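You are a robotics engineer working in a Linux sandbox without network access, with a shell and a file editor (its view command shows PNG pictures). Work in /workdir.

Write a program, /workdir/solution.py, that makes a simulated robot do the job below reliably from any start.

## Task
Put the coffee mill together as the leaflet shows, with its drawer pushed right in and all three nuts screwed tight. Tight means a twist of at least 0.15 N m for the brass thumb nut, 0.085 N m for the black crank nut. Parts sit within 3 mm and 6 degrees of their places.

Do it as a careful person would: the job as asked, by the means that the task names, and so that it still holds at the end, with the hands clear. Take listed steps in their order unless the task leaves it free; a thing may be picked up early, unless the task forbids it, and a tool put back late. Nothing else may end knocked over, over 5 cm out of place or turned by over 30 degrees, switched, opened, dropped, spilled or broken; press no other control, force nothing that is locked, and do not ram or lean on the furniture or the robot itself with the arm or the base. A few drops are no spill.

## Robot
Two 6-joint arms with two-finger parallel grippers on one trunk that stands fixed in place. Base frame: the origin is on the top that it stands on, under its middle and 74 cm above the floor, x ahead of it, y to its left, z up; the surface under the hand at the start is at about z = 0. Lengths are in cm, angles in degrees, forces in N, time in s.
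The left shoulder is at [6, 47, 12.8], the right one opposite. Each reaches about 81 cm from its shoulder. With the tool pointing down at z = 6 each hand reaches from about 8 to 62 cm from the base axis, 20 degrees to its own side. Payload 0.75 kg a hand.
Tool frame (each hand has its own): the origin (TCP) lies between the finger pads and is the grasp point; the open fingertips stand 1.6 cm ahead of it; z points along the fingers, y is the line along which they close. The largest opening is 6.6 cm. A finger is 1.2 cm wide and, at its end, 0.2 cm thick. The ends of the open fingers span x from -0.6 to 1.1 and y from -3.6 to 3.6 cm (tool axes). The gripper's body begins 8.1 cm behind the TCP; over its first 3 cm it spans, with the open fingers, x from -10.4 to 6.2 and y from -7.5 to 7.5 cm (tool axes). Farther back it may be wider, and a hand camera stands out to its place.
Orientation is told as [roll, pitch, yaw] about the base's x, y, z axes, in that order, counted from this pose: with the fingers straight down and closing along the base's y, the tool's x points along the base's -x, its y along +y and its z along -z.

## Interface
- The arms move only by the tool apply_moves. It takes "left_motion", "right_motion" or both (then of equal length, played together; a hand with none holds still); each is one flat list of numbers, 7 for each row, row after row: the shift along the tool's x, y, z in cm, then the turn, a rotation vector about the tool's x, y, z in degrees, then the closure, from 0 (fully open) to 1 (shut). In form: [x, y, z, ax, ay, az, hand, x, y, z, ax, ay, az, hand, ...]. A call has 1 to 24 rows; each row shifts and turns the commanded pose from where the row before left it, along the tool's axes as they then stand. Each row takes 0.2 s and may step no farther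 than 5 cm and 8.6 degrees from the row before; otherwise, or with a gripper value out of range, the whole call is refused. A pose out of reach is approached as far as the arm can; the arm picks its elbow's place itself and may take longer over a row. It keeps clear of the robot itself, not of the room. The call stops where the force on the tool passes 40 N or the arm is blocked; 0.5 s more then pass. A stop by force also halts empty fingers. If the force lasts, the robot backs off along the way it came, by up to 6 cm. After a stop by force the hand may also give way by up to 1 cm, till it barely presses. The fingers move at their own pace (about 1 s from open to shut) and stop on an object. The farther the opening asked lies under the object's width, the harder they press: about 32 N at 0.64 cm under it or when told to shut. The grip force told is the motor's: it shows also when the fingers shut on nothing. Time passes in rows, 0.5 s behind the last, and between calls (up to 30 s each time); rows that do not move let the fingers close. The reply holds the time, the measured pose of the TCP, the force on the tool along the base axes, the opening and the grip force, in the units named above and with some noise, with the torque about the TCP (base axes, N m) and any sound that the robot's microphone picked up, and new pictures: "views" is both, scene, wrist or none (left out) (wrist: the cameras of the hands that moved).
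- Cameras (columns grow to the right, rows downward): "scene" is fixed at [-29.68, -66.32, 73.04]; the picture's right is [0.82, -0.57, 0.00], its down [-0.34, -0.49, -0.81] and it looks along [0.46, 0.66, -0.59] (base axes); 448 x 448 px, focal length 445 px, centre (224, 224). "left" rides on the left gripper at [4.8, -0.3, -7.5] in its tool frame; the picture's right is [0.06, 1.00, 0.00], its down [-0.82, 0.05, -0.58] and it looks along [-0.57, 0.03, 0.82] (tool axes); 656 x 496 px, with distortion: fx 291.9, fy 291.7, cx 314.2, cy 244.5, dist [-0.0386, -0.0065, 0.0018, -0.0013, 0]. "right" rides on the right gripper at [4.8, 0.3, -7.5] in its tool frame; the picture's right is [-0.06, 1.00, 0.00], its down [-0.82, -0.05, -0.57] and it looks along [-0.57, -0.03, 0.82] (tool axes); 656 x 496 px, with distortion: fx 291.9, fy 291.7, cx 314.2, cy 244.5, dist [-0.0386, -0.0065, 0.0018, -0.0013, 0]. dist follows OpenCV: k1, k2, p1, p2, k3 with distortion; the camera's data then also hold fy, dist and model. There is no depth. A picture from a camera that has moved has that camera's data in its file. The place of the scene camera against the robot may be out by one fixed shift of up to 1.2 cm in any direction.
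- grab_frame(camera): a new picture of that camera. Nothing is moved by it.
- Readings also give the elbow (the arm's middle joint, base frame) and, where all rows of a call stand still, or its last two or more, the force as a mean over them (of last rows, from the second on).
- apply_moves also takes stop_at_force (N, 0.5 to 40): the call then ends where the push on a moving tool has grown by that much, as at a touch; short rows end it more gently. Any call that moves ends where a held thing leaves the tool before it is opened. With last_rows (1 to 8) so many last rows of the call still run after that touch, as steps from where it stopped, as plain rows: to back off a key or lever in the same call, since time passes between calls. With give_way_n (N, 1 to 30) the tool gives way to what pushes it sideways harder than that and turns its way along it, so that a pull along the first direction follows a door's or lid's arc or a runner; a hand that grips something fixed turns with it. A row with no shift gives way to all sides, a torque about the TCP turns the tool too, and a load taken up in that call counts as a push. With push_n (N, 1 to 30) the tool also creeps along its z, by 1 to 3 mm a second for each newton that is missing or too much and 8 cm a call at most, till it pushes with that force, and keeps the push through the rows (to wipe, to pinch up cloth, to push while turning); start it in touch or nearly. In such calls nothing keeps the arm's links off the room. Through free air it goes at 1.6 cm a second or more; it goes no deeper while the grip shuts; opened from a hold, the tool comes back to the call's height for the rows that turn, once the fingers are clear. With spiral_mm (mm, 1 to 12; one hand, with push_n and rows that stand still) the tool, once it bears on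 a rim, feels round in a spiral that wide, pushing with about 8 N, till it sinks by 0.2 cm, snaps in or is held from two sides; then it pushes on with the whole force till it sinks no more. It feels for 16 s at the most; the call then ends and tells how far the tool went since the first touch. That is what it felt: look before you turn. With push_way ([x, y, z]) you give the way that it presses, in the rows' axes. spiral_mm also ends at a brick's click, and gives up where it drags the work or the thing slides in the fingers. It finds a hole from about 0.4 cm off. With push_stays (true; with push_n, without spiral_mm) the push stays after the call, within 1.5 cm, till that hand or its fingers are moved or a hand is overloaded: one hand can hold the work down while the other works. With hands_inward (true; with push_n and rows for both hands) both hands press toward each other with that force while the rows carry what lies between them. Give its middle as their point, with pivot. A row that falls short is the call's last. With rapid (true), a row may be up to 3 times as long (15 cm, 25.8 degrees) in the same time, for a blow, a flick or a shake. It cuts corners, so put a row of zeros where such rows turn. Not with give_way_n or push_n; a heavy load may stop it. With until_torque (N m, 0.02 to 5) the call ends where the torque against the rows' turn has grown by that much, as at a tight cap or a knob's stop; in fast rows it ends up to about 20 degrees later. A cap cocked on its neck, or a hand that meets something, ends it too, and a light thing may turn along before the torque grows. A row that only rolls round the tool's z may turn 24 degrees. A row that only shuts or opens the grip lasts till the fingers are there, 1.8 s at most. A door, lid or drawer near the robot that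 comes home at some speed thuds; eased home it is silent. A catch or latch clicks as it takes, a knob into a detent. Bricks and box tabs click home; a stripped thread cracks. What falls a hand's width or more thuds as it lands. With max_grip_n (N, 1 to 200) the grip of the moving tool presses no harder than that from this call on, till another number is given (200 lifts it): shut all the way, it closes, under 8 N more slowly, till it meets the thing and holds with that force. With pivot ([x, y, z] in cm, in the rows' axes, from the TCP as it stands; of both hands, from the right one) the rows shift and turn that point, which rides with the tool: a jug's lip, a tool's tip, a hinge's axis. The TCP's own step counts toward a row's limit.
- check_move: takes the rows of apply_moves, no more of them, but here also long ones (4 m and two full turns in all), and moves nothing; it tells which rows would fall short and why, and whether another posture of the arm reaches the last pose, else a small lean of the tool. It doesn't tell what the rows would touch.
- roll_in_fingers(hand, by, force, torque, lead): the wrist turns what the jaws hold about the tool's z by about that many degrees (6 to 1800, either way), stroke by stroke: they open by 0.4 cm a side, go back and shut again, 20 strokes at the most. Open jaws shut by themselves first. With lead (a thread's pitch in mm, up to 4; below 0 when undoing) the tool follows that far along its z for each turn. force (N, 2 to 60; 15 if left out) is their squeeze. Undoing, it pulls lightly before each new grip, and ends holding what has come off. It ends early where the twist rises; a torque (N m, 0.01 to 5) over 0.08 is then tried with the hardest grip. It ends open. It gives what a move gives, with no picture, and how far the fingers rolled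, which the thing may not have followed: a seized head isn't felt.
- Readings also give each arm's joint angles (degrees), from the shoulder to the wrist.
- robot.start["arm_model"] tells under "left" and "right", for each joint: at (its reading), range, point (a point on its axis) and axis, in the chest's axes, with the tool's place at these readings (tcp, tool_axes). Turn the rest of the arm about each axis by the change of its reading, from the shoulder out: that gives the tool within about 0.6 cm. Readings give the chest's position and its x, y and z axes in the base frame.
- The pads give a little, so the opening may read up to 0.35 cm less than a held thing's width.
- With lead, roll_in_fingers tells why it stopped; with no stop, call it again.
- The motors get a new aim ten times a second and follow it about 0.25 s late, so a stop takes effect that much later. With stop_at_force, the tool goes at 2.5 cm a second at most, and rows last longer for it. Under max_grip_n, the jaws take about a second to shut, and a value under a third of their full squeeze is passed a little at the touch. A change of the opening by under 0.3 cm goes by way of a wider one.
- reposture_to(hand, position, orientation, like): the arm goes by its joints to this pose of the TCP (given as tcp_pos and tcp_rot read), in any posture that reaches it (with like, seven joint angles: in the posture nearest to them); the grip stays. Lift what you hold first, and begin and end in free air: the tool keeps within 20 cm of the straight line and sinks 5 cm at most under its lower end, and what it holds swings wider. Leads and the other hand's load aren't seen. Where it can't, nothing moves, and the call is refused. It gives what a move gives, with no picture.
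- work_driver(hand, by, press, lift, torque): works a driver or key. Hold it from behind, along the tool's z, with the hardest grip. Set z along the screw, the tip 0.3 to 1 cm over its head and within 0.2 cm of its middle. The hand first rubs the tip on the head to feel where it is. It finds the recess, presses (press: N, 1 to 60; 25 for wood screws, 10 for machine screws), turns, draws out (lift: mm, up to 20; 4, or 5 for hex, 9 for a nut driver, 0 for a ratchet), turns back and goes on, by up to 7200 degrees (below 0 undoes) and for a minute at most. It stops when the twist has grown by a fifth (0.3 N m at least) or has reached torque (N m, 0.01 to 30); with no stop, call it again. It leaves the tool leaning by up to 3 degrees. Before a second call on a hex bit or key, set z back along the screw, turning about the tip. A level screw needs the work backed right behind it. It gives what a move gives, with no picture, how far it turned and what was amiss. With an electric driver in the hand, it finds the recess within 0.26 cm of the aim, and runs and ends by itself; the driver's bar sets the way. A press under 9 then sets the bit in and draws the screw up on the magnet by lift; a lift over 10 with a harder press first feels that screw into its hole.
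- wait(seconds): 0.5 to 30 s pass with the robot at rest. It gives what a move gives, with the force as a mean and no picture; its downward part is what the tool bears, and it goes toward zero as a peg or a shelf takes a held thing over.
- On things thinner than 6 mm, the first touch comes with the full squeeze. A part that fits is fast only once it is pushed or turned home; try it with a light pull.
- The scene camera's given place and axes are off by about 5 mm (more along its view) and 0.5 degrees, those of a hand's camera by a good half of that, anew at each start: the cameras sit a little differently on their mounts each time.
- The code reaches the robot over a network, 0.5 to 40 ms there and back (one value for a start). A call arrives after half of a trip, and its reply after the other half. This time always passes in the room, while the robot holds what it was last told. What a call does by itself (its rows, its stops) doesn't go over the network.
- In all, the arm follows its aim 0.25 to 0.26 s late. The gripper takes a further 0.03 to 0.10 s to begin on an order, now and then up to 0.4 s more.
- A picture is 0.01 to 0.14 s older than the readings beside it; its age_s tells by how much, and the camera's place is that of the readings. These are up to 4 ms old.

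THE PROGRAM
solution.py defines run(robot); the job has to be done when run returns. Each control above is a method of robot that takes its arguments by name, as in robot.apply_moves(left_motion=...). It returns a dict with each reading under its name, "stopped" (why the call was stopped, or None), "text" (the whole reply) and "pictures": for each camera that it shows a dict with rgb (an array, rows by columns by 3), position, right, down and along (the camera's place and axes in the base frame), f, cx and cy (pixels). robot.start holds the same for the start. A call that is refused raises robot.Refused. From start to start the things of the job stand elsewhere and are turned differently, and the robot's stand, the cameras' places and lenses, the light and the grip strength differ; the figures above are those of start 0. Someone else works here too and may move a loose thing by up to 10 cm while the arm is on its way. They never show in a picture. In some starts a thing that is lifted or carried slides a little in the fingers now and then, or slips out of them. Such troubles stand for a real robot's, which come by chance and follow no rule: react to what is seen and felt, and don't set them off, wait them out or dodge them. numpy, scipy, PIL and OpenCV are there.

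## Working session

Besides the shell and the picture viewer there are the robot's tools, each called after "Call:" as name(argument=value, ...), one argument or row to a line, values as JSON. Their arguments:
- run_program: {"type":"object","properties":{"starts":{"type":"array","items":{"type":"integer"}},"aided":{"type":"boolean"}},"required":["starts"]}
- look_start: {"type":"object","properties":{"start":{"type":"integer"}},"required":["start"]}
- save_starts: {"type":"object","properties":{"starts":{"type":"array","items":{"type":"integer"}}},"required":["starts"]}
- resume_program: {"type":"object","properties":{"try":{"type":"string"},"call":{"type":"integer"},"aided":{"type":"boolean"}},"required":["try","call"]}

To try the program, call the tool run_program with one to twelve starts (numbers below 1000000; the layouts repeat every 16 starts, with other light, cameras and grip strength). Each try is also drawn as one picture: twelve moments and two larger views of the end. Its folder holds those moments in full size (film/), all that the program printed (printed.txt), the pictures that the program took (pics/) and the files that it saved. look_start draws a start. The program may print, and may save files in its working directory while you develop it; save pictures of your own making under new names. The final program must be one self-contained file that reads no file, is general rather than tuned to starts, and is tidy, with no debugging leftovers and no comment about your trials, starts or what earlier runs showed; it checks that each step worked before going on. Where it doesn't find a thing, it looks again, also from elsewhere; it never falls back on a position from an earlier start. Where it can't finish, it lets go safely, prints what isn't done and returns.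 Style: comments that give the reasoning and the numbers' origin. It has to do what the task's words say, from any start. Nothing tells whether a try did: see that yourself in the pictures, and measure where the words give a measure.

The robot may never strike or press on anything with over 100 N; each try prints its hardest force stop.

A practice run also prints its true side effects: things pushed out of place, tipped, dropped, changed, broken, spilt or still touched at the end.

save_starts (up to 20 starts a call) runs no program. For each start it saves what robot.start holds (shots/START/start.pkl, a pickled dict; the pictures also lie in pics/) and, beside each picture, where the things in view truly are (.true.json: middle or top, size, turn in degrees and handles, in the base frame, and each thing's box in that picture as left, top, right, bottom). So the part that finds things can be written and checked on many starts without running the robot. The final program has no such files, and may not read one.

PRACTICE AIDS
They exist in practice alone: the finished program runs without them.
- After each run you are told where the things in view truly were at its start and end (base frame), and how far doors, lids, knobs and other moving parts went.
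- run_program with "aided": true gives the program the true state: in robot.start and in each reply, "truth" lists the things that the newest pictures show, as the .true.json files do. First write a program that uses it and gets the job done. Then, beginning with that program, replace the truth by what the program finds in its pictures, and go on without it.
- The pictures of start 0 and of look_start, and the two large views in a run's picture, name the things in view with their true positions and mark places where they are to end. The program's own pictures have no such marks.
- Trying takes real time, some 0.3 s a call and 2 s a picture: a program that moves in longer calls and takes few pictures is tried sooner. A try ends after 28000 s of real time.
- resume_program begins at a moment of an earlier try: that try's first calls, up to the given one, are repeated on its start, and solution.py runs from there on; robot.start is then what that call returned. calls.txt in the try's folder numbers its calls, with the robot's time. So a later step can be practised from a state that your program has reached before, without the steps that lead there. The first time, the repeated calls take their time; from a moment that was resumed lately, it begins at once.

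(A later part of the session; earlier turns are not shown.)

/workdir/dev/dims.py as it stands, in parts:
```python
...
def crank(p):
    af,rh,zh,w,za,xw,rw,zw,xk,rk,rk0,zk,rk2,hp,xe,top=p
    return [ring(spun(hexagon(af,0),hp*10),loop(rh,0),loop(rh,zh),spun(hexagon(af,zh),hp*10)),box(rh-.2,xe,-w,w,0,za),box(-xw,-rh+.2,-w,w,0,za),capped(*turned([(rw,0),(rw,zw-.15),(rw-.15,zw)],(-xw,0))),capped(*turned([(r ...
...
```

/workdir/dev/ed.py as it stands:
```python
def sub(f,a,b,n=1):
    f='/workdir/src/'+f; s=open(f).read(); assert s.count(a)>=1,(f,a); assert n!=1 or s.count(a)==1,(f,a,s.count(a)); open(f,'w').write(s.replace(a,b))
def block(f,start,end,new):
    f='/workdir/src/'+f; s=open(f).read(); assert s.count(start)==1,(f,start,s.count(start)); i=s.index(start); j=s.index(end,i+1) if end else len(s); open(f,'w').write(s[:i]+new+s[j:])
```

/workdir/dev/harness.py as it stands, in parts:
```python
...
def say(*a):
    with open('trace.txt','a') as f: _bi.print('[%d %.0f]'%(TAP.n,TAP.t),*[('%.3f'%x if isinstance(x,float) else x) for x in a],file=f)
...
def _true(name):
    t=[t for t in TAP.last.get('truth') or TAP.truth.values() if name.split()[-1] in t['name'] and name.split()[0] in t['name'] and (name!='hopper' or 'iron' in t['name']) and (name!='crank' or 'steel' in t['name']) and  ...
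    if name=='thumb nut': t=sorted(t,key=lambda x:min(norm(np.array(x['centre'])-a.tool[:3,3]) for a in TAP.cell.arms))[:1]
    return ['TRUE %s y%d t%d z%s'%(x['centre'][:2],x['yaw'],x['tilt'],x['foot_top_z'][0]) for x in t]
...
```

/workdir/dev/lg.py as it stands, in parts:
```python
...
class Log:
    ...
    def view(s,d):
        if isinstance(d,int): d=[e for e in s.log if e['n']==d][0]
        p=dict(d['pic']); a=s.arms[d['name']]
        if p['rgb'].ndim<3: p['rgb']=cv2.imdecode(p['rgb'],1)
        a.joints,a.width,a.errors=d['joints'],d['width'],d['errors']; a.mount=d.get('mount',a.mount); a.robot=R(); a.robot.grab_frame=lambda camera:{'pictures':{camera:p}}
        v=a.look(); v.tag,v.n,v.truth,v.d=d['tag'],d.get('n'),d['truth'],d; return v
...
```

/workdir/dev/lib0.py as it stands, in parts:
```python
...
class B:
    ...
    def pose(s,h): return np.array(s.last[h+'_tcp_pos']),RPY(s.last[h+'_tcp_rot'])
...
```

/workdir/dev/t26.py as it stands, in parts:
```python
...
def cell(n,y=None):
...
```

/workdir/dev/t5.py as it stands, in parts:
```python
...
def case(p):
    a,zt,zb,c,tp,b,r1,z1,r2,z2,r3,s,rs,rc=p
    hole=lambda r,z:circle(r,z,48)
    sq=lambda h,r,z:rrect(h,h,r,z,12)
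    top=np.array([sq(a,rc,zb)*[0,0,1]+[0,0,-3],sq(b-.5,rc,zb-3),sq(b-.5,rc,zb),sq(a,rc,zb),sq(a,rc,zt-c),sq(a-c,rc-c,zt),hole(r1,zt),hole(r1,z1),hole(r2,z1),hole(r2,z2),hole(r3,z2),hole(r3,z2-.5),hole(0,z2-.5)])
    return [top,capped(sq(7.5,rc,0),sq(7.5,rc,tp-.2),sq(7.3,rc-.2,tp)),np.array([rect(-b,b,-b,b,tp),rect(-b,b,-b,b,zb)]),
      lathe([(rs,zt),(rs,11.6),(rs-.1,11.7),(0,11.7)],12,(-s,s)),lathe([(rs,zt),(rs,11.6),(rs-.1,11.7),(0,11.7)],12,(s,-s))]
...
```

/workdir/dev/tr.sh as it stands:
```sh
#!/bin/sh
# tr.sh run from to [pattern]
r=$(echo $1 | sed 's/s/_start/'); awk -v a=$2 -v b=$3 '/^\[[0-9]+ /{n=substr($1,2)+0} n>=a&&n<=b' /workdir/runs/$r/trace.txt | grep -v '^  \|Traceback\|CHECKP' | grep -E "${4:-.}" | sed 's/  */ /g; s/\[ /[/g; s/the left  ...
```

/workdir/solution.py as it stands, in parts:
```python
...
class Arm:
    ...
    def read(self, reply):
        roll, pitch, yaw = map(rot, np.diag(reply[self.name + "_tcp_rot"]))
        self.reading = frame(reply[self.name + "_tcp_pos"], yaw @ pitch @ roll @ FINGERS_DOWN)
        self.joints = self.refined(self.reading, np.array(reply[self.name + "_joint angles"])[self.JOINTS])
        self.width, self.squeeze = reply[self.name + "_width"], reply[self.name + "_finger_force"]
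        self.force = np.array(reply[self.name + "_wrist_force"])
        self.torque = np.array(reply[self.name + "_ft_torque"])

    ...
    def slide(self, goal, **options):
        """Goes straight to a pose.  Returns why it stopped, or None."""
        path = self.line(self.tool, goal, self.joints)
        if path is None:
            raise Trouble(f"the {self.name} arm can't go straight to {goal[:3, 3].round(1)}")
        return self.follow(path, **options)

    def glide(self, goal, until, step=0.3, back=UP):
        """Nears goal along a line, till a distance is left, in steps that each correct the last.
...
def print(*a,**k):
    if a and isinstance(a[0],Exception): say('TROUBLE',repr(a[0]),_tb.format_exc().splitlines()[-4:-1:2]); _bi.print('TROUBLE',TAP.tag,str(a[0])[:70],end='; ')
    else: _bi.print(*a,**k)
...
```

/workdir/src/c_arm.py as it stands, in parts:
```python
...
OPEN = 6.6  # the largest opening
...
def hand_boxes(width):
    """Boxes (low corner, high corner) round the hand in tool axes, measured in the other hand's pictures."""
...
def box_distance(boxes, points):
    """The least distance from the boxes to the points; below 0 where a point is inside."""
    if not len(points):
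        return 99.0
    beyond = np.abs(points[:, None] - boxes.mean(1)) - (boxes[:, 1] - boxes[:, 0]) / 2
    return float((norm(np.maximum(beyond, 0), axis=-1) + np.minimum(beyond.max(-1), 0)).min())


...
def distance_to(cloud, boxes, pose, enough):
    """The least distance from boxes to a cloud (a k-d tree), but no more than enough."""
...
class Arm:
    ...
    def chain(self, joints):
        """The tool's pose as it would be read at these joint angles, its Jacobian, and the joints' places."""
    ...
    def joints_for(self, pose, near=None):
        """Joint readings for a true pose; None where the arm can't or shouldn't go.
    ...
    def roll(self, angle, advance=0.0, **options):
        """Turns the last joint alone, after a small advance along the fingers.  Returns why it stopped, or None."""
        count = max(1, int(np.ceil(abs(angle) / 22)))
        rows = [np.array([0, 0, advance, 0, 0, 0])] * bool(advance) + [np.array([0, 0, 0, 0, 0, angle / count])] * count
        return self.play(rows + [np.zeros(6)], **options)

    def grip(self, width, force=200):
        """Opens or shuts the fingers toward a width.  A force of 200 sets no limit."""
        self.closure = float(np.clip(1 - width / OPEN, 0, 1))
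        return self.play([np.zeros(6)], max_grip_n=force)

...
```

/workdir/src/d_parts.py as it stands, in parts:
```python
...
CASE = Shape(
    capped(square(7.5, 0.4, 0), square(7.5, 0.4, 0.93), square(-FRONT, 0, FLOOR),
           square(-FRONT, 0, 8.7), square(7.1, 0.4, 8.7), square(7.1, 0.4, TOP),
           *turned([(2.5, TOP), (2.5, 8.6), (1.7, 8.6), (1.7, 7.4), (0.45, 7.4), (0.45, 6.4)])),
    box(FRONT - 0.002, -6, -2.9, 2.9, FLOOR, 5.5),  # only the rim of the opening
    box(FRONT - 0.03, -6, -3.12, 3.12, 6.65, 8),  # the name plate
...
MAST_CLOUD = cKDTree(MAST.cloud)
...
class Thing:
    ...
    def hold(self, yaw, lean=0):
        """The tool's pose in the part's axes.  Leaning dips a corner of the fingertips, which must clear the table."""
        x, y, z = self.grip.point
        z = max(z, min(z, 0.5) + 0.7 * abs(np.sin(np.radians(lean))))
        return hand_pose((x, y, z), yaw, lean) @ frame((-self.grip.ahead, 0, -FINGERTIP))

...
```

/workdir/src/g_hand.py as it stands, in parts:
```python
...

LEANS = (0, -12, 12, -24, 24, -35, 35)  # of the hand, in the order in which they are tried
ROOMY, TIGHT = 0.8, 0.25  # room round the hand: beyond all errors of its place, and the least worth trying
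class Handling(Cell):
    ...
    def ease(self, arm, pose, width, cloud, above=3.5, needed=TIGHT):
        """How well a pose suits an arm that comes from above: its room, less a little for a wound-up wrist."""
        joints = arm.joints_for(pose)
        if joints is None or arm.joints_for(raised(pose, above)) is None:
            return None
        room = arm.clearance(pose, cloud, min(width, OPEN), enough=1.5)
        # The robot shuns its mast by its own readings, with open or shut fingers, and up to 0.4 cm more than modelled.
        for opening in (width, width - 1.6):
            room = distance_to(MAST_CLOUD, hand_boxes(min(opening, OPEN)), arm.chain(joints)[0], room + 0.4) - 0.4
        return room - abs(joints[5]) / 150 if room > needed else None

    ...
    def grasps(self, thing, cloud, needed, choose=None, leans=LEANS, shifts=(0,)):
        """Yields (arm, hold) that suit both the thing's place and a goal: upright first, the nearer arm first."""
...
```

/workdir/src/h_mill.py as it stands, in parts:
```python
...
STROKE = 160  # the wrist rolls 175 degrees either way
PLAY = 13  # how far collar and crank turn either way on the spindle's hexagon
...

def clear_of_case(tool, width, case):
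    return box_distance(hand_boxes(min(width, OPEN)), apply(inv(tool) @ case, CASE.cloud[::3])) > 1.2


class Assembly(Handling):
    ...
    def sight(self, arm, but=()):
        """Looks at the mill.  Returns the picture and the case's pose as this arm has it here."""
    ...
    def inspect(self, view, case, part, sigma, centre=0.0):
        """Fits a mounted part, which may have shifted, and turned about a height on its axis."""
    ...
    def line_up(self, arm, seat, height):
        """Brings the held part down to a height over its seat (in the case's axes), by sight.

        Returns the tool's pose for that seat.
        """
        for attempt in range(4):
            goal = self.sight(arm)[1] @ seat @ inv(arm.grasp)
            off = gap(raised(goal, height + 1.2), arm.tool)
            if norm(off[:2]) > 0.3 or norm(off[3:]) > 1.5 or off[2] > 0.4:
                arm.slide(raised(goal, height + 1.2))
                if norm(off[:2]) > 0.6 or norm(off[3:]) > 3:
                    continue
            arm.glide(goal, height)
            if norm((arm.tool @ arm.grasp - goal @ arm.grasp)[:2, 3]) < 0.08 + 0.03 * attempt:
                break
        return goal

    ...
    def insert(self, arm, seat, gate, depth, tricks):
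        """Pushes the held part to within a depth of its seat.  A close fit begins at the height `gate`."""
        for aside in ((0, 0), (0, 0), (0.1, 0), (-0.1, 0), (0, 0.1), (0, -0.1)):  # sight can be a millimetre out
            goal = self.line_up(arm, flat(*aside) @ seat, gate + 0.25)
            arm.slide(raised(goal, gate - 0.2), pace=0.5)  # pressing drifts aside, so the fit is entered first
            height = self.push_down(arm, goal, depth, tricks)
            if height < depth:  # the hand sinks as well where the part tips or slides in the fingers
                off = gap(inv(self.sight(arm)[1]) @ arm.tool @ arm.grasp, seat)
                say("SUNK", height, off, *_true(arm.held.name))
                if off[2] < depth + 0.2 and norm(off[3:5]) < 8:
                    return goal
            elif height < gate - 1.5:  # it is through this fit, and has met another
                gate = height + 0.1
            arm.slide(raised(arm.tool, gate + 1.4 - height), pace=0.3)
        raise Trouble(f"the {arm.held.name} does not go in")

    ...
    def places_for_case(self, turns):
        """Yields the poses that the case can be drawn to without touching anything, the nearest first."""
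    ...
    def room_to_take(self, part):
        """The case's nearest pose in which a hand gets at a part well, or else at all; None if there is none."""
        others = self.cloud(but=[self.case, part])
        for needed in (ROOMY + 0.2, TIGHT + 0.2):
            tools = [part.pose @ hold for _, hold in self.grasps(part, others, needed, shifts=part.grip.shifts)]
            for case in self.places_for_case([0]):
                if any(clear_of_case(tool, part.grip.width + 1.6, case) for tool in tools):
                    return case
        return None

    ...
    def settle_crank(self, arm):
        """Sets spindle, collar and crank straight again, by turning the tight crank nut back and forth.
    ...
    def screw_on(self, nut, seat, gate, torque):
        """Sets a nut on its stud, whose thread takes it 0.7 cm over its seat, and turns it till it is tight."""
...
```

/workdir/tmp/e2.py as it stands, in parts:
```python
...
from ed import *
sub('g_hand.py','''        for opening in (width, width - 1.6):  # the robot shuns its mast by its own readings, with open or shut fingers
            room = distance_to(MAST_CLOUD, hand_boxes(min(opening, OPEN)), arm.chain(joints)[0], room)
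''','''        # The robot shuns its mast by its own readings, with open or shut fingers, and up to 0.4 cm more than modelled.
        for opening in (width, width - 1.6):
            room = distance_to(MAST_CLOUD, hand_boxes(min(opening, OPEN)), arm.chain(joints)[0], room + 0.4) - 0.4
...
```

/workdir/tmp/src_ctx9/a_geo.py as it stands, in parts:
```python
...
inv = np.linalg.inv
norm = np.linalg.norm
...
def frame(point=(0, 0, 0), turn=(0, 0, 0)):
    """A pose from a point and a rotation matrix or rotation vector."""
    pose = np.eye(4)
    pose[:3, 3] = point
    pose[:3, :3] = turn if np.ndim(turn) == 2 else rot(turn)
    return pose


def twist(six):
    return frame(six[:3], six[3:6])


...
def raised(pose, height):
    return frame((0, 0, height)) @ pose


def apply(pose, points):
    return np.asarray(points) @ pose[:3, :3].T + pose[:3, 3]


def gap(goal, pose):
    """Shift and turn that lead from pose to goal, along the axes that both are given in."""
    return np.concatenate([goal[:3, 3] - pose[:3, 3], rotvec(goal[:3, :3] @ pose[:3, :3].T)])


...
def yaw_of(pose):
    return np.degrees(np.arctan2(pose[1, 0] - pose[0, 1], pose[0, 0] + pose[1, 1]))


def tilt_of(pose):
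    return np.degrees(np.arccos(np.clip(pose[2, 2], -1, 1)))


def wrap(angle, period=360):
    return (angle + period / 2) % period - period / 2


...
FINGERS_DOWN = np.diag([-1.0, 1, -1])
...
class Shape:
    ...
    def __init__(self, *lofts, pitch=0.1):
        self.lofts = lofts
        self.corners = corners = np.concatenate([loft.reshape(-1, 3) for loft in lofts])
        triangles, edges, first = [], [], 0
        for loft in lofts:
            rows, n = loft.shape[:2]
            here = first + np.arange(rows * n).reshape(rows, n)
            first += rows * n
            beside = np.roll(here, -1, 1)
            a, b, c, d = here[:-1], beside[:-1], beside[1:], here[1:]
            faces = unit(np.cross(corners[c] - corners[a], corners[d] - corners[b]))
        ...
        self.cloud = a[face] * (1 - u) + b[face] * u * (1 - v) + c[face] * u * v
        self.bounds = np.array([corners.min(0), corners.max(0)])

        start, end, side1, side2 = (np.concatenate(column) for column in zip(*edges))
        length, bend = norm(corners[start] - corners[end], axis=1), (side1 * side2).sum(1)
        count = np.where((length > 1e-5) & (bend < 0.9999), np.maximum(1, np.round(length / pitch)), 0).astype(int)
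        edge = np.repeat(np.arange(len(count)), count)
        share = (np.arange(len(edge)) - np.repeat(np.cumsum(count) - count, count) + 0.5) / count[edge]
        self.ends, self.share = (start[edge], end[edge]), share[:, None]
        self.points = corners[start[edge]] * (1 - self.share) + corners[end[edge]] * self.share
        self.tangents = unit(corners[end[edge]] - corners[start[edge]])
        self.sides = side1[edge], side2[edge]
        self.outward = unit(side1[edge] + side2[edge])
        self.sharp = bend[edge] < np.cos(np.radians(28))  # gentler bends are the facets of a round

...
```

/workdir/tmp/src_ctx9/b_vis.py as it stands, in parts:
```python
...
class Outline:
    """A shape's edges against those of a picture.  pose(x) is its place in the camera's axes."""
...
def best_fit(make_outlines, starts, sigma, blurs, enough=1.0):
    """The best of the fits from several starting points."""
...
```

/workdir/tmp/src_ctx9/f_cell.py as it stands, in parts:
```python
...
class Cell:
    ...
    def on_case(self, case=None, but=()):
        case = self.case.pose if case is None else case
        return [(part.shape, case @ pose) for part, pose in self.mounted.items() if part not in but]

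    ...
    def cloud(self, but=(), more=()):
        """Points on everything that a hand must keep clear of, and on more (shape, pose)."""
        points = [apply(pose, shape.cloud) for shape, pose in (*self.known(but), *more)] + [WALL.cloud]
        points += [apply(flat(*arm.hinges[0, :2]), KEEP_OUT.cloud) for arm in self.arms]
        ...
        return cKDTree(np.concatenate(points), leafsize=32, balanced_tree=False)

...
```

```bash
cd /workdir; cat > tmp/e3.py <<'E'
import sys; sys.path.insert(0,'/workdir/dev')
from ed import *
block('h_mill.py','    def settle_crank(self','    def screw_on(self','''    def settle_crank(self, arm):
        """Sets spindle, collar and crank straight again, by turning the tight crank nut back and forth.

        In tightening, the fork has yielded by some 7 degrees, and the spindle is wedged 5 past its play in the crank.
        """
        if arm.wound < 60 - STROKE:
            arm.grip(self.crank_nut.grip.width + 0.9)
            arm.roll(60)
            arm.grip(0)
        arm.roll(-7 - 5 - PLAY)
        say("UNWEDGED", arm.torque, *_true("spindle"), *_true("collar"), *_true("crank"), *_true("crank nut"))
        self.right.grip(self.right.width + 3)
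        arm.roll(-PLAY - 8)  # now the spindle drags collar and crank, a little too far
        fit = self.inspect(*self.sight(arm), self.crank, [0.05, 0.05, 0.05, 1, 1, 10], (5, 0, 10))
        too_far = fit.x[5] if fit.score > 0.5 else 5
        say("TOOFAR", too_far, *_true("spindle"), *_true("collar"), *_true("crank"), *_true("case"))
        for turn in (2 * PLAY + too_far, -PLAY) if too_far > 2 else (PLAY,):
            arm.roll(turn)
        say("SETTLED", *_true("spindle"), *_true("collar"), *_true("crank"), *_true("crank nut"))

''')
block('h_mill.py','    def inspect(self','    def line_up(self','''    def inspect(self, view, case, part, sigma, turns=(0,)):
        """Fits a mounted part, which may have shifted, or turned by about one of some angles."""
        base = inv(view.pose) @ case
        others = [(CASE, base)] + [(shape, inv(view.pose) @ pose) for shape, pose in self.on_case(case, but=[part])]
        fit = best_fit(lambda: [Outline(view, part.shape, lambda x: base @ self.mounted[part] @ twist(x), others)],
                       np.outer(turns, np.eye(6)[5]), sigma, (5, 3, 2, 1, 0.8))
        fit.pose = self.mounted[part] @ twist(fit.x)
        return fit

''')
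E
python tmp/e3.py; grep -n 'inspect(' src/*.py | cut -c1-170; sh dev/tr.sh 026s21 814 930 | cut -c1-200 | head -70
```

```text
src/h_mill.py:60:    def inspect(self, view, case, part, sigma, turns=(0,)):
src/h_mill.py:138:            fit = self.inspect(view, case, part, [0.05, 0.05, slack * 0.6, 2, 2, 1])
src/h_mill.py:143:                    self.mounted[self.spindle] = self.inspect(view, case, self.spindle, [0.02, 0.02, 0.03, 2, 2, 3]).pose
src/h_mill.py:321:            left = FRONT - self.inspect(view, case, self.drawer, [1, 0.05, 0.05, 0.3, 1, 0.5]).pose[0, 3]
src/h_mill.py:427:        fit = self.inspect(*self.sight(arm), self.crank, [0.05, 0.05, 0.05, 1, 1, 10], (5, 0, 10))
[814 845] sight -> (18.01 -0.02 0.12 y-0.0 t0.3) 0.86 TRUE [18.3, -0.1] y-92 t0 z0.0
[814 845] inspect -> fit 0.79/192 [0.05 0.02 -0.24 -0.7 -0.3 -0.88] collar (0.03 0.05 15.01 y29.1 t0.8) TRUE [18.3, -0.2] y-92 t0 z15.2
[814 845] inspect -> fit 0.60/98 [0. -0. -0. 0.02 -0.12 -0.12] spindle (0.00 -0.01 6.37 y-24.3 t0.1) TRUE [18.3, -0.1] y-151 t0 z6.3
[814 845] check_seat right collar -> True (18.05 -0.06 15.13 y29.1 t0.6)
[814 845] DONE collar cpu 78
[818 850] reach_for -> right (-0.14 -0.04 1.83 y-165.0 t0.0)
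[819 850] spot right crank -> 8.27 (1.55 -17.12 0.04 y-120.1 t0.0) 0.26 TRUE [1.2, -17.9] y-122 t0 z0.0
[822 852] reach_for -> right (-0.14 -0.04 1.83 y-165.0 t0.0)
[823 852] spot right crank -> 0.13 (1.68 -17.10 0.02 y-120.8 t0.0) 0.87 TRUE [1.2, -17.9] y-122 t0 z0.0
[829 858] glide -> True (1.1, 1.5) [-0.07 -0.15 1.04 -0.25 -0.02 -0.08] F [0. 2. 4.]
[830 858] spot right crank -> 0.07 (1.60 -17.10 0.02 y-120.8 t0.0) 0.82 TRUE [1.2, -17.9] y-122 t0 z0.0
[834 862] glide -> True (0,) [-0.03 0. -0.03 -0.35 -0. 0.22] F [1. -5. 2.]
[837 864] check_load -> fit 0.81/381 [-0.13 -0.01 0.02 -0.69 -1.3 -0.11] w2.19 grasp [0.04 -0. 1.83] TRUE [1.2, -17.9] y-122 t0 z2.5
[841 869] check_load -> fit 0.76/381 [-0.04 0.01 0.08 -0.4 -0.69 -0.22] w2.19 grasp [-0.01 0.01 1.9 ] TRUE [18.4, -1.2] y-91 t2 z19.1
[841 869] sight -> (18.05 0.07 0.06 y-0.2 t0.5) 0.90 TRUE [18.3, -0.1] y-92 t0 z0.0
[846 874] glide -> True (1.35,) [-0.07 -0.07 1.21 -0.26 0.06 0.02] F [3. 12. 1.] TRUE [18.4, -1.3] y-91 t2 z17.3
[847 874] check_load -> fit 0.79/371 [-0.01 0. 0.03 -0.25 -0.36 -0.09] w2.19 grasp [-0.02 0.02 1.94] TRUE [18.4, -1.3] y-91 t2 z17.3
[847 874] sight -> (18.05 0.09 0.07 y-0.1 t0.6) 0.90 TRUE [18.3, -0.1] y-92 t0 z0.0
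[855 881] glide -> False (1.35,) [0.06 -0.11 1.9 0.21 -0.05 -0.08] F [2. 7. 11.] TRUE [18.5, -1.4] y-91 t2 z18.1
[856 881] check_load -> fit 0.80/377 [0. 0. 0.01 -0.05 -0.25 0.01] w2.19 grasp [-0.03 0.02 1.95] TRUE [18.5, -1.4] y-91 t2 z18.1
[856 881] sight -> (18.05 0.07 0.07 y-0.2 t0.5) 0.90 TRUE [18.3, -0.1] y-92 t0 z0.0
[861 886] glide -> True (1.35,) [-0.01 0.09 1.43 -0.29 0.04 0.18] F [-2. -9. -4.] TRUE [18.4, -1.2] y-91 t2 z17.5
[861 886] line_up -> (18.03 -0.04 18.16 y104.6 t2.7)
[863 889] press -> None {} (17.98 -0.09 18.95 y104.3 t2.4) F [3. 13. 6.] TRUE [18.4, -1.3] y-91 t2 z17.0 []
[864 895] press -> None {'turn': 40} (17.95 -0.09 18.95 y144.2 t2.9) F [1. 10. 6.] TRUE [19.1, -1.1] y-52 t2 z16.9 []
[865 900] press -> None {'turn': -45} (17.77 -0.12 18.91 y99.9 t2.7) F [-1. 1. 9.] TRUE [18.1, -1.4] y-96 t3 z16.8 []
[866 905] press -> None {'turn': -30} (17.74 -0.14 18.90 y70.3 t2.6) F [-2. -8. 7.] TRUE [17.5, -1.2] y-125 t3 z16.7 []
[868 906] check_load -> fit 0.83/376 [0.03 -0.01 -0.04 0.18 -1.23 -0.02] w2.19 grasp [-0.02 0.01 1.9 ] TRUE [17.5, -1.4] y-126 t3 z17.3
[868 906] sight -> (18.08 0.10 0.16 y-0.1 t1.0) 0.82 TRUE [18.3, -0.1] y-92 t0 z0.0
[870 909] check_load -> fit 0.78/381 [-0.03 -0.02 0.03 -0.05 0.17 0.11] w2.19 grasp [-0.05 -0. 1.93] TRUE [18.4, -1.4] y-91 t2 z18.7
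[870 909] sight -> (18.05 0.09 0.07 y-0.2 t0.6) 0.90 TRUE [18.3, -0.1] y-92 t0 z0.0
[875 914] glide -> True (1.35,) [-0.04 0.02 1.43 -0.16 0.13 -0.11] F [-1. -0. -0.] TRUE [18.4, -1.3] y-91 t2 z17.6
[875 914] line_up -> (18.05 -0.03 18.14 y104.7 t3.5)
[877 916] press -> None {} (18.03 0.05 18.94 y104.9 t3.0) F [3. 15. 7.] TRUE [18.4, -1.2] y-91 t1 z17.0 []
[878 922] press -> None {'turn': 40} (17.96 0.13 18.93 y144.7 t3.1) F [3. 15. 8.] TRUE [19.1, -0.9] y-51 t2 z17.0 []
[879 927] press -> None {'turn': -45} (17.96 -0.08 18.93 y100.3 t2.9) F [-0. 1. 12.] TRUE [18.3, -1.4] y-95 t2 z16.8 []
[880 932] press -> None {'turn': -30} (17.90 -0.05 18.89 y70.4 t2.7) F [-1. -1. 10.] TRUE [17.6, -1.2] y-124 t3 z16.6 []
[882 934] check_load -> fit 0.85/383 [0.08 0.02 -0.1 0.2 -2.14 -1.37] w2.19 grasp [0. 0.02 1.82] TRUE [17.6, -1.3] y-124 t2 z17.3
[882 934] sight -> (18.04 0.11 0.15 y-0.2 t0.9) 0.84 TRUE [18.3, -0.1] y-92 t0 z0.0
[884 936] check_load -> fit 0.80/374 [0.02 -0.02 -0.02 0.43 0.53 0.41] w2.19 grasp [0.03 -0.01 1.8 ] TRUE [18.6, -1.3] y-92 t1 z18.6
[884 936] sight -> (18.03 0.07 0.09 y-0.3 t0.7) 0.89 TRUE [18.3, -0.1] y-92 t0 z0.0
[887 939] glide -> True (1.35,) [-0.08 -0.09 1.32 -0.08 0.02 0.15] F [4. 20. 4.] TRUE [18.5, -1.4] y-91 t1 z17.5
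[888 939] check_load -> fit 0.73/374 [-0.02 -0. 0.01 0.12 0.25 -0.01] w2.19 grasp [0. -0.02 1.81] TRUE [18.5, -1.4] y-91 t1 z17.5
[888 939] sight -> (18.02 0.06 0.05 y-0.3 t0.7) 0.89 TRUE [18.3, -0.1] y-92 t0 z0.0
[895 946] glide -> True (1.35,) [0.03 0.2 1.4 0.25 0.02 0.21] F [-4. -13. -4.] TRUE [18.6, -1.1] y-91 t1 z17.5
[896 946] check_load -> fit 0.75/381 [0. 0. 0. 0.35 -0.08 0.06] w2.19 grasp [0.01 -0.02 1.81] TRUE [18.6, -1.1] y-91 t1 z17.5
[896 946] sight -> (18.01 0.05 0.03 y-0.3 t0.6) 0.88 TRUE [18.3, -0.1] y-92 t0 z0.0
[902 951] glide -> False (1.35,) [0.03 -0.06 1.99 0.18 -0.2 -0.26] F [-2. -9. 4.] TRUE [18.6, -1.3] y-91 t1 z18.1
[902 951] line_up -> (18.19 0.08 17.98 y103.6 t4.8)
[904 955] press -> None {} (18.20 -0.02 19.97 y103.8 t3.4) F [-2. -6. 6.] TRUE [18.6, -1.4] y-90 t2 z18.0 []
[905 961] press -> None {'turn': 40} (18.26 0.09 19.98 y143.8 t3.4) F [3. 11. 13.] TRUE [19.4, -0.9] y-51 t2 z17.9 []
[906 966] press -> None {'turn': -45} (18.01 0.00 18.92 y99.5 t3.5) F [-3. -12. -1.] TRUE [18.5, -1.7] y-86 t24 z14.3 []
[907 968] press -> None {} (18.01 0.00 18.91 y99.2 t3.4) F [-1. 0. 7.] TRUE [18.5, -1.7] y-86 t24 z14.3 []
[908 974] press -> None {'turn': -30} (18.07 0.03 18.85 y69.6 t3.2) F [-0. 2. 10.] TRUE [17.8, -1.5] y-115 t22 z14.5 []
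[910 975] check_load -> fit 0.82/433 [0.2 0.01 -0.32 0.56 -20.21 -10.9 ] w2.11 grasp [-0.01 0.04 1.41] TRUE [17.8, -1.5] y-115 t21 z15.2
[910 975] sight -> (18.02 0.08 0.11 y-0.2 t0.8) 0.91 TRUE [18.3, -0.1] y-92 t0 z0.0
[910 975] TROUBLE Trouble("the right arm can't go straight to [17.9 0.4 20.1]") [' ~~~~~~~~~^^^^^^^^^^^^^^^^^^^^^^^^^^^^', ' raise Trouble(f"the {self.name} arm can\'t go straight to {goal[:
[915 982] check_load -> fit 0.77/433 [0.01 -0.05 0. 0.2 -0.22 -0.88] w2.11 grasp [0. -0.01 1.41] TRUE [20.3, -22.3] y-31 t2 z2.5
[922 989] glide -> True (0.3, 0.6) [-0.06 0.02 0.43 -0.2 -0.07 0.54] F [-4. 1. 14.] TRUE [20.1, -22.2] y-31 t3 z0.1
[923 991] press -> None {} (18.43 -21.22 1.71 y152.6 t25.8) F [-1. 5. 5.] TRUE [20.1, -22.1] y-31 t3 z0.1 []
[925 994] put_down right -> None
[925 994] TROUBLE Trouble('the crank lay wrong in the fingers') [' ~~~~~~~~~~^^^^^^^^^^^^^^^^^^^^^^^^^^^^^^^^^^^^^', ' raise Trouble(f"the {part.name} lay wrong in the fingers")']
```

```bash
cd /workdir; cat > tmp/e4.py <<'E'
import sys; sys.path.insert(0,'/workdir/dev')
from ed import *
sub('h_mill.py','''            arm.glide(goal, height)
            if norm((arm.tool @ arm.grasp - goal @ arm.grasp)[:2, 3]) < 0.08 + 0.03 * attempt:
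''','''            if arm.glide(goal, height) and norm((arm.tool @ arm.grasp - goal @ arm.grasp)[:2, 3]) < 0.08 + 0.03 * attempt:
''')
sub('h_mill.py','''            arm.slide(raised(goal, gate - 0.2), pace=0.5)  # pressing drifts aside, so the fit is entered first
''','''            if (arm.tool - goal)[2, 3] > gate + 0.75:  # caught on the spindle's tip, where pressing would only tip it
                continue
            arm.slide(raised(goal, gate - 0.2), pace=0.5)  # pressing drifts aside, so the fit is entered first
''')
sub('a_geo.py','''        self.lofts = lofts
''','')
sub('a_geo.py','''        self.ends, self.share = (start[edge], end[edge]), share[:, None]
        self.points = corners[start[edge]] * (1 - self.share) + corners[end[edge]] * self.share
''','''        self.points = corners[start[edge]] * (1 - share[:, None]) + corners[end[edge]] * share[:, None]
''')
E
python tmp/e4.py; grep -n 'lofts\|\.ends\|\.share' src/*.py dev/harness.py | grep -v 'a_geo'; cat > dev/final.sh <<'E'
#!/bin/sh
cd /workdir; cat src/[a-z]_*.py | grep -vE '^\s*say\(|self\._nut = ' > solution.py; echo >> solution.py
python - <<'P'
s=open('/workdir/solution.py').read().rstrip()+'\n'; open('/workdir/solution.py','w').write(s)
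assert 'say(' not in s and '_true' not in s and '._nut' not in s
import runpy; runpy.run_path('/workdir/solution.py'); print('final built',s.count('\n'),'lines; longest',max(map(len,s.splitlines())))
P
E
sh dev/final.sh; cd dev; time python t38.py 10 11 4 2 7 13 9 3 5 15 2>&1 | tail -30
```

```text
final built 1927 lines; longest 127

 10 2: case [  1.   1. -24.] drawer:l15 case [-1. -3. 24.] spindle:l12 thumb nut:r24 crank nut:r12 cpu 25
 11 2: case [0. 2. 0.] thumb nut:r24 PUT thumb nut [ 14. -26.] -60 (parts within reach 9s) case [  3.   0. -20.] drawer:l15 case [-3. -4. 20.] spindle:l12 crank nut:r12 cpu 32
 11 -3: case [3. 5. 0.] thumb nut:r24 PUT thumb nut [ 14. -26.] -60 (parts within reach 18s) case [  0.   2. -20.] drawer:l15 case [-3. -5. 20.] spindle:l12 crank nut:r12 cpu 40
 4 2: case [0. 1. 0.] thumb nut:r35 PUT thumb nut [ 16. -24.] -150 (parts within reach 11s) case [  0.   2. -20.] drawer:l15 case [ 0. -5. 20.] cpu 34
 4 -3: case [2. 4. 0.] thumb nut:r35 PUT thumb nut [ 16. -24.] -150 (parts within reach 15s) case [  0.   2. -24.] drawer:l15 case [-2. -4. 24.] crank:r12 cpu 38
 2 -3: case [5. 1. 0.] thumb nut:r12 PUT thumb nut [ 14. -32.] 30 (parts within reach 16s) case [  1.   2. -24.] drawer:l15 case [-6. -1. 24.] thumb nut:r12 !! second thumb nut missing crank nut:r12 cpu 36
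 7 2: case [0. 0. 0.] thumb nut:r35 PUT thumb nut [ 26. -36.] 120 (parts within reach 9s) case [  3.  -1. -32.] drawer:l15 case [-3. -1. 32.] cpu 34
 7 -3: case [ 5. -2.  0.] thumb nut:r12 PUT thumb nut [ 26. -36.] 30 (parts within reach 15s) case [ -1.   2. -36.] drawer:l15 case [-4.  2. 36.] cpu 38
 13 2: (parts within reach 23s) case [  1.   2. -24.] drawer:l15 case [-1. -4. 24.] spindle:l12 !! first thumb nut the thumb nut could not be picked up (first thumb nut 14s) thumb nut:r12 cover:r12 !! crank nut missing cpu 53
 9 -3: case [  1.   2. -36.] drawer:l15 case [-1. -0. 36.] thumb nut:r12 !! second thumb nut missing bush:r12 crank nut:r24 cpu 23
 3 2: case [  1.   1. -24.] drawer:l15 case [-1. -3. 24.] spindle:l12 thumb nut:r12 crank nut:r12 cpu 23
 5 2: case [  1.   1. -24.] drawer:l15 case [-1. -3. 24.] spindle:l24 thumb nut:r12 crank nut:r12 cpu 24
 5 -3: case [  1.   2. -36.] drawer:l15 case [-1. -0. 36.] spindle:l24 thumb nut:r12 crank nut:r12 cpu 26
 15 2: case [ 2. -4.  0.] drawer:l12 PUT drawer [12. 21.] -60 case [  1.   3. -28.] drawer:l15 case [-3. -1. 28.] spindle:l12 bush:r12 cpu 26
 15 -3: case [2. 0. 0.] drawer:l12 PUT drawer [12. 21.] -60 case [  0.   3. -32.] drawer:l15 case [-2. -1. 32.] spindle:l12 bush:r12 cpu 22
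real	8m4.448s
user	8m2.536s
sys	0m0.421s
```

```bash
cd /workdir; sh dev/tr.sh 026s29 60 260 'move_case|reach_for|put_down|DONE|TROUBLE' | cut -c1-200; cd dev; cat > t45.py <<'E'
from t26 import *
c=cell(13,2); t=c.thumb_nuts[0]
print([(p.name,p.pose[:2,3]) for p in c.loose+[c.leaflet,c.case] if p.pose is not None])
P=list(c.places_for_case([0])); print(len(P),[tuple(gap(p,c.case.pose)[:2].round().astype(int).tolist()) for p in P if gap(p,c.case.pose)[0]>3])
others=c.cloud(but=[c.case,t])
for needed in (1,.45,.25):
    for a,h in c.grasps(t,others,needed):
        T=t.pose@h; d=[box_distance(hand_boxes(3.66),apply(inv(T)@p,CASE.cloud[::3])) for p in P]; k=np.argmax(d)
        if d[k]>0: print(needed,a.name,'yaw %.0f lean %.0f'%(yaw_of(T@frame(turn=FINGERS_DOWN)),180-tilt_of(T)),'%.1f'%d[k],gap(P[k],c.case.pose)[:2])
E
python t45.py
```

```text
[61 63] DONE survey cpu 20
[76 111] TROUBLE Trouble('the mill is not where it was') [" r=f(s,*a,**k); say(name,_show(a) if args else '','->',_show(r),*(extra(s,r,*a,**k) if extra else ())); return r", ' raise Trouble(
[98 155] TROUBLE Trouble('the mill is not where it was') [" r=f(s,*a,**k); say(name,_show(a) if args else '','->',_show(r),*(extra(s,r,*a,**k) if extra else ())); return r", ' raise Trouble(
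[130 204] move_case (23.92 0.01 0.00 y-1.1 t0.0) -> None (23.59 -0.25 0.00 y-3.4 t0.0) TRUE [23.6, -0.6] y-94 t0 z0.0
[143 212] reach_for -> left (0.00 0.00 2.68 y15.0 t0.0)
[171 240] put_down left -> None
[171 240] DONE parts within reach cpu 86
[205 265] move_case (23.59 0.75 0.00 y-23.4 t0.0) -> None (23.96 1.08 0.00 y-22.7 t0.0) TRUE [23.9, 0.7] y-113 t0 z0.0
[208 270] reach_for -> left (1.93 0.00 3.92 y0.0 t15.0)
[245 309] DONE drawer cpu 91
[('hopper', array([25.7, 21.5])), ('drawer', array([ 6.31, 17.42])), ('spindle block', array([ 5.6, 29. ])), ('spindle', array([ 5.6, 29. ])), ('cover', array([ 20.6, -12.6])), ('crank', array([ 10.37, -13.21])), ('ring burr', array([16.4, 30.1])), ('collar', array([ 20.5, -24.7])), ('bush', array([ 13.1, -29. ])), ('thumb nut', array([8.1, 2.5])), ('thumb nut', array([ -0.4, -10. ])), ('leaflet', array([ 30.97, -23.53])), ('case', array([18.5,  2. ]))]
34 [(4, 0), (4, -1), (4, 1), (4, -2), (4, 2), (5, 0), (5, -1), (5, 1), (5, -2), (5, 2)]
1 left yaw -4 lean 12 0.0 [ 3. -1.]
1 left yaw 41 lean 12 0.6 [ 5. -2.]
1 right yaw 41 lean 12 0.6 [ 5. -2.]
1 right yaw -4 lean 12 0.0 [ 3. -1.]
0.45 left yaw -4 lean 12 0.0 [ 3. -1.]
0.45 left yaw 41 lean 12 0.6 [ 5. -2.]
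0.45 right yaw 41 lean 12 0.6 [ 5. -2.]
0.45 right yaw -4 lean 12 0.0 [ 3. -1.]
0.25 left yaw -124 lean 12 0.4 [ 5. -2.]
0.25 left yaw -4 lean 12 0.0 [ 3. -1.]
0.25 left yaw 41 lean 12 0.6 [ 5. -2.]
0.25 right yaw -124 lean 12 0.4 [ 5. -2.]
0.25 right yaw 41 lean 12 0.6 [ 5. -2.]
0.25 right yaw -4 lean 12 0.0 [ 3. -1.]
0.25 right yaw 56 lean 12 0.4 [ 5. -2.]
```

```bash
cd /workdir; cat > tmp/e5.py <<'E'
import sys; sys.path.insert(0,'/workdir/dev')
from ed import *
sub('g_hand.py','''        # The robot shuns its mast by its own readings, with open or shut fingers, and up to 0.4 cm more than modelled.
        for opening in (width, width - 1.6):
            room = distance_to(MAST_CLOUD, hand_boxes(min(opening, OPEN)), arm.chain(joints)[0], room + 0.4) - 0.4
''','''        for opening in (width, width - 1.6):  # the robot shuns its mast by its own readings, with open or shut fingers
            if room > needed:
                room = distance_to(MAST_CLOUD, hand_boxes(min(opening, OPEN)), arm.chain(joints)[0], room)
''')
sub('g_hand.py','LEANS = (0, -12, 12, -24, 24, -35, 35)','LEANS = (0, -12, 12, -24, 24, -35, 35, -6, 6)')
sub('h_mill.py','''def clear_of_case(tool, width, case):
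    return box_distance(hand_boxes(min(width, OPEN)), apply(inv(tool) @ case, CASE.cloud[::3])) > 1.2
''','''def clear_of_case(tool, width, case, needed=1.2):
    return box_distance(hand_boxes(min(width, OPEN)), apply(inv(tool) @ case, CASE.cloud[::3])) > needed
''')
sub('h_mill.py','''        for needed in (ROOMY + 0.2, TIGHT + 0.2):
            tools = [part.pose @ hold for _, hold in self.grasps(part, others, needed, shifts=part.grip.shifts)]
            for case in self.places_for_case([0]):
                if any(clear_of_case(tool, part.grip.width + 1.6, case) for tool in tools):
                    return case
''','''        places = list(self.places_for_case([0]))
        for needed in (ROOMY + 0.2, ROOMY - 0.2, TIGHT + 0.05):
            tools = [part.pose @ hold for _, hold in self.grasps(part, others, needed, shifts=part.grip.shifts)]
            for case in places:  # the case may come to stand 0.4 cm off
                if any(clear_of_case(tool, part.grip.width + 1.6, case, needed + 0.4) for tool in tools):
                    return case
''')
E
python tmp/e5.py; cd dev; cat > t45.py <<'E'
from t26 import *
c=cell(13,2); t=c.thumb_nuts[0]
P=list(c.places_for_case([0]))
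others=c.cloud(but=[c.case,t])
for lean in (0,4,6,8,10,12,-12,24,-24):
    out=[]
    for yaw in range(-180,180,5):
        T=t.pose@t.hold(yaw,lean); a=c.left; e=c.ease(a,T,3.66,others,needed=0)
        if e is None: continue
        r=e+abs(a.joints_for(T)[5])/150
        d=[box_distance(hand_boxes(3.66),apply(inv(T)@p,CASE.cloud[::3])) for p in P]; k=np.argmax(d)
        if d[k]>0: out.append('%.0f:%.1f/%.1f'%(wrap(yaw+yaw_of(t.pose)),r,d[k]))
    print(lean,*out)
t0=time.time(); print(gap(c.room_to_take(t),c.case.pose),time.time()-t0)
E
python t45.py
```

```text
0 151:0.1/1.9 156:0.4/1.8 161:0.3/1.8 -134:0.2/1.9 -129:0.5/1.7 -124:0.4/1.5 -119:0.2/1.5 -114:0.0/1.2 -29:0.1/2.3 -24:0.2/2.3 -19:0.0/2.3 -14:0.0/2.3 6:0.0/2.3 11:0.1/2.3 16:0.1/2.3 21:0.1/1.8 46:0.1/1.7 51:0.2/1.7 56:0.3/1.5 61:0.1/1.5
4 151:0.1/2.5 156:0.2/2.4 161:0.2/2.5 -129:0.3/2.0 -124:0.2/1.9 -119:0.0/1.6 -34:0.0/1.5 -29:0.2/1.5 -24:0.5/1.5 -19:0.6/1.5 -14:0.4/1.5 -9:0.4/1.5 -4:0.4/1.5 1:0.5/1.5 6:0.6/1.5 11:0.7/1.5 16:0.7/1.5 21:0.7/1.2 26:0.6/0.7 31:0.4/0.9 36:0.4/0.9 41:0.4/1.3 46:0.4/1.3 51:0.7/1.3 56:0.4/1.2 61:0.2/1.0 66:0.1/0.9
6 156:0.1/2.8 161:0.0/2.8 -129:0.1/2.2 -124:0.2/1.9 -39:0.0/1.2 -34:0.1/1.2 -29:0.3/1.1 -24:0.5/1.1 -19:0.8/1.1 -14:0.7/1.2 -9:0.6/1.1 -4:0.7/1.1 1:0.8/1.1 6:0.9/1.2 11:1.0/1.1 16:1.0/1.1 21:1.0/1.0 26:0.9/0.5 31:0.7/0.4 36:0.7/0.7 41:0.7/1.2 46:0.8/1.1 51:0.7/1.0 56:0.5/1.1 61:0.3/0.8 66:0.1/0.7 71:0.0/0.8
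8 161:0.0/3.1 -129:0.0/2.4 -124:0.1/2.1 -39:0.0/0.8 -34:0.1/0.7 -29:0.4/0.8 -24:0.6/0.7 -19:0.8/0.8 -14:1.0/0.8 -9:1.0/0.7 -4:1.0/0.7 1:1.1/0.7 6:1.3/0.7 11:1.4/0.8 16:1.4/0.7 21:1.3/0.7 26:1.2/0.5 36:1.0/0.7 41:1.0/1.0 46:1.0/0.9 51:0.8/0.7 56:0.5/0.8 61:0.3/0.7 66:0.1/0.6 71:0.0/0.6
10 -39:0.1/0.5 -34:0.2/0.4 -29:0.4/0.4 -24:0.6/0.3 -19:0.9/0.3 -14:1.1/0.4 -9:1.3/0.4 -4:1.3/0.4 1:1.5/0.4 6:1.5/0.4 11:1.5/0.3 16:1.5/0.3 21:1.5/0.3 26:1.5/0.3 36:1.3/0.5 41:1.3/0.7 46:1.1/0.6 51:0.9/0.7 56:0.6/0.5 61:0.4/0.4 66:0.2/0.6 71:0.0/0.5
12 -39:0.1/0.2 -34:0.3/0.0 -29:0.5/0.0 -14:1.3/0.0 -9:1.4/0.0 -4:1.5/0.0 1:1.5/0.0 6:1.5/0.1 36:1.5/0.2 41:1.4/0.6 46:1.2/0.3 51:0.9/0.3 56:0.7/0.4 61:0.4/0.3 66:0.2/0.3 71:0.0/0.5
-12 136:0.0/0.4 141:0.1/0.5 146:0.3/0.3 151:0.5/0.1 156:0.8/0.1 166:0.7/0.0 171:0.4/0.0 -179:0.2/0.1 -169:0.3/0.0 -159:0.2/0.0 -154:0.1/0.3 -149:0.2/0.1 -144:0.3/0.5 -139:0.5/0.5 -134:1.1/0.6 -129:1.0/0.7 -124:0.7/0.4 -119:0.5/0.3 -114:0.3/0.3 -109:0.1/0.5 -99:0.0/0.7
24 86:0.1/0.5 101:0.0/1.8 81:0.1/0.1
-24 -99:0.1/0.1 -94:0.1/0.5 -89:0.1/1.0 -79:0.0/1.8
[3. 0. 0. 0. 0. 0.] 16.375877380371094
```

```bash
cd /workdir; sh dev/final.sh
```

```text
final built 1928 lines; longest 127
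```

Call:
run_program(
  starts=[42],
)

```text
start 42: the program ran to its end; ended at 959 s after 876 calls; force stops 0; side effects: none; picture: runs/029_start42/film.png
truly, at the start (base frame, cm): small grounds drawer middle [9.8, 18.4, 2.4], turned -101.0 degrees; steel burr spindle middle [0.0, 31.0, 6.6], turned -92.0 degrees; grey ring burr middle [8.6, 28.4, 1.1], turned -94.0 degrees; green iron hopper middle [24.8, 21.9, 2.0], turned -98.0 degrees; white bearing bush middle [25.3, -27.2, 1.0], turned -113.0 degrees; brass hopper cover middle [36.3, -2.5, 0.6], turned -111.0 degrees; black notched collar middle [25.1, -15.7, 0.5], turned -101.0 degrees; balanced steel crank middle [14.0, -18.2, 1.6], turned -95.0 degrees; brass thumb nut middle [0.9, -16.3, 1.3], turned -61.0 degrees; leaflet middle [40.8, -31.3, 13.3], turned -93.0 degrees; cherry mill case middle [18.5, 2.0, 5.9], turned -90.0 degrees
truly, at the end (base frame, cm): small grounds drawer middle [16.0, 0.1, 3.6], turned -91.0 degrees; steel burr spindle middle [18.5, 0.0, 12.2], turned 148.0 degrees; grey ring burr middle [18.5, 0.0, 9.7], turned -105.0 degrees; green iron hopper middle [18.5, 0.0, 12.0], turned 134.0 degrees; white bearing bush middle [25.3, -27.2, 1.0], turned -113.0 degrees; brass hopper cover middle [36.3, -2.5, 0.6], turned -111.0 degrees; black notched collar middle [25.1, -15.7, 0.5], turned -101.0 degrees; balanced steel crank middle [14.0, -18.2, 1.6], turned -95.0 degrees; brass thumb nut middle [17.3, 11.4, 1.0], turned 169.0 degrees; brass thumb nut middle [0.9, -16.3, 1.3], turned -61.0 degrees; leaflet middle [40.8, -31.3, 13.3], turned -93.0 degrees; beech spindle block middle [0.0, 31.1, 0.9], turned -92.0 degrees
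the thumb nut is not on its thread
the thumb nut is nowhere to be seen
the thumb nut could not be picked up
the thumb nut could not be picked up
the thumb nut could not be picked up
the thumb nut could not be picked up
Not done: first thumb nut, second thumb nut, bush, cover, collar, crank, crank nut, hands clear
```

```bash
cd /workdir; ls runs/029_start42 runs/029_start42/pics | head -30; ls runs/029_start42/pics | wc -l; sed -n 1,5p runs/029_start42/calls.txt | cut -c1-250
```

```text
runs/029_start42:
calls.txt
film
film.png
pics
printed.txt
solution.py

runs/029_start42/pics:
000_left.json
000_left.png
000_right.json
000_right.png
000_scene.json
000_scene.png
008_left.json
008_left.png
011_left.json
011_left.png
015_left.json
015_left.png
018_left.json
018_left.png
022_left.json
022_left.png
025_left.json
025_left.png
029_left.json
029_left.png
032_left.json
392
1 0.3 s check_move
2 0.4 s check_move
3 0.5 s check_move
4 3.2 s apply_moves
5 3.4 s check_move
```

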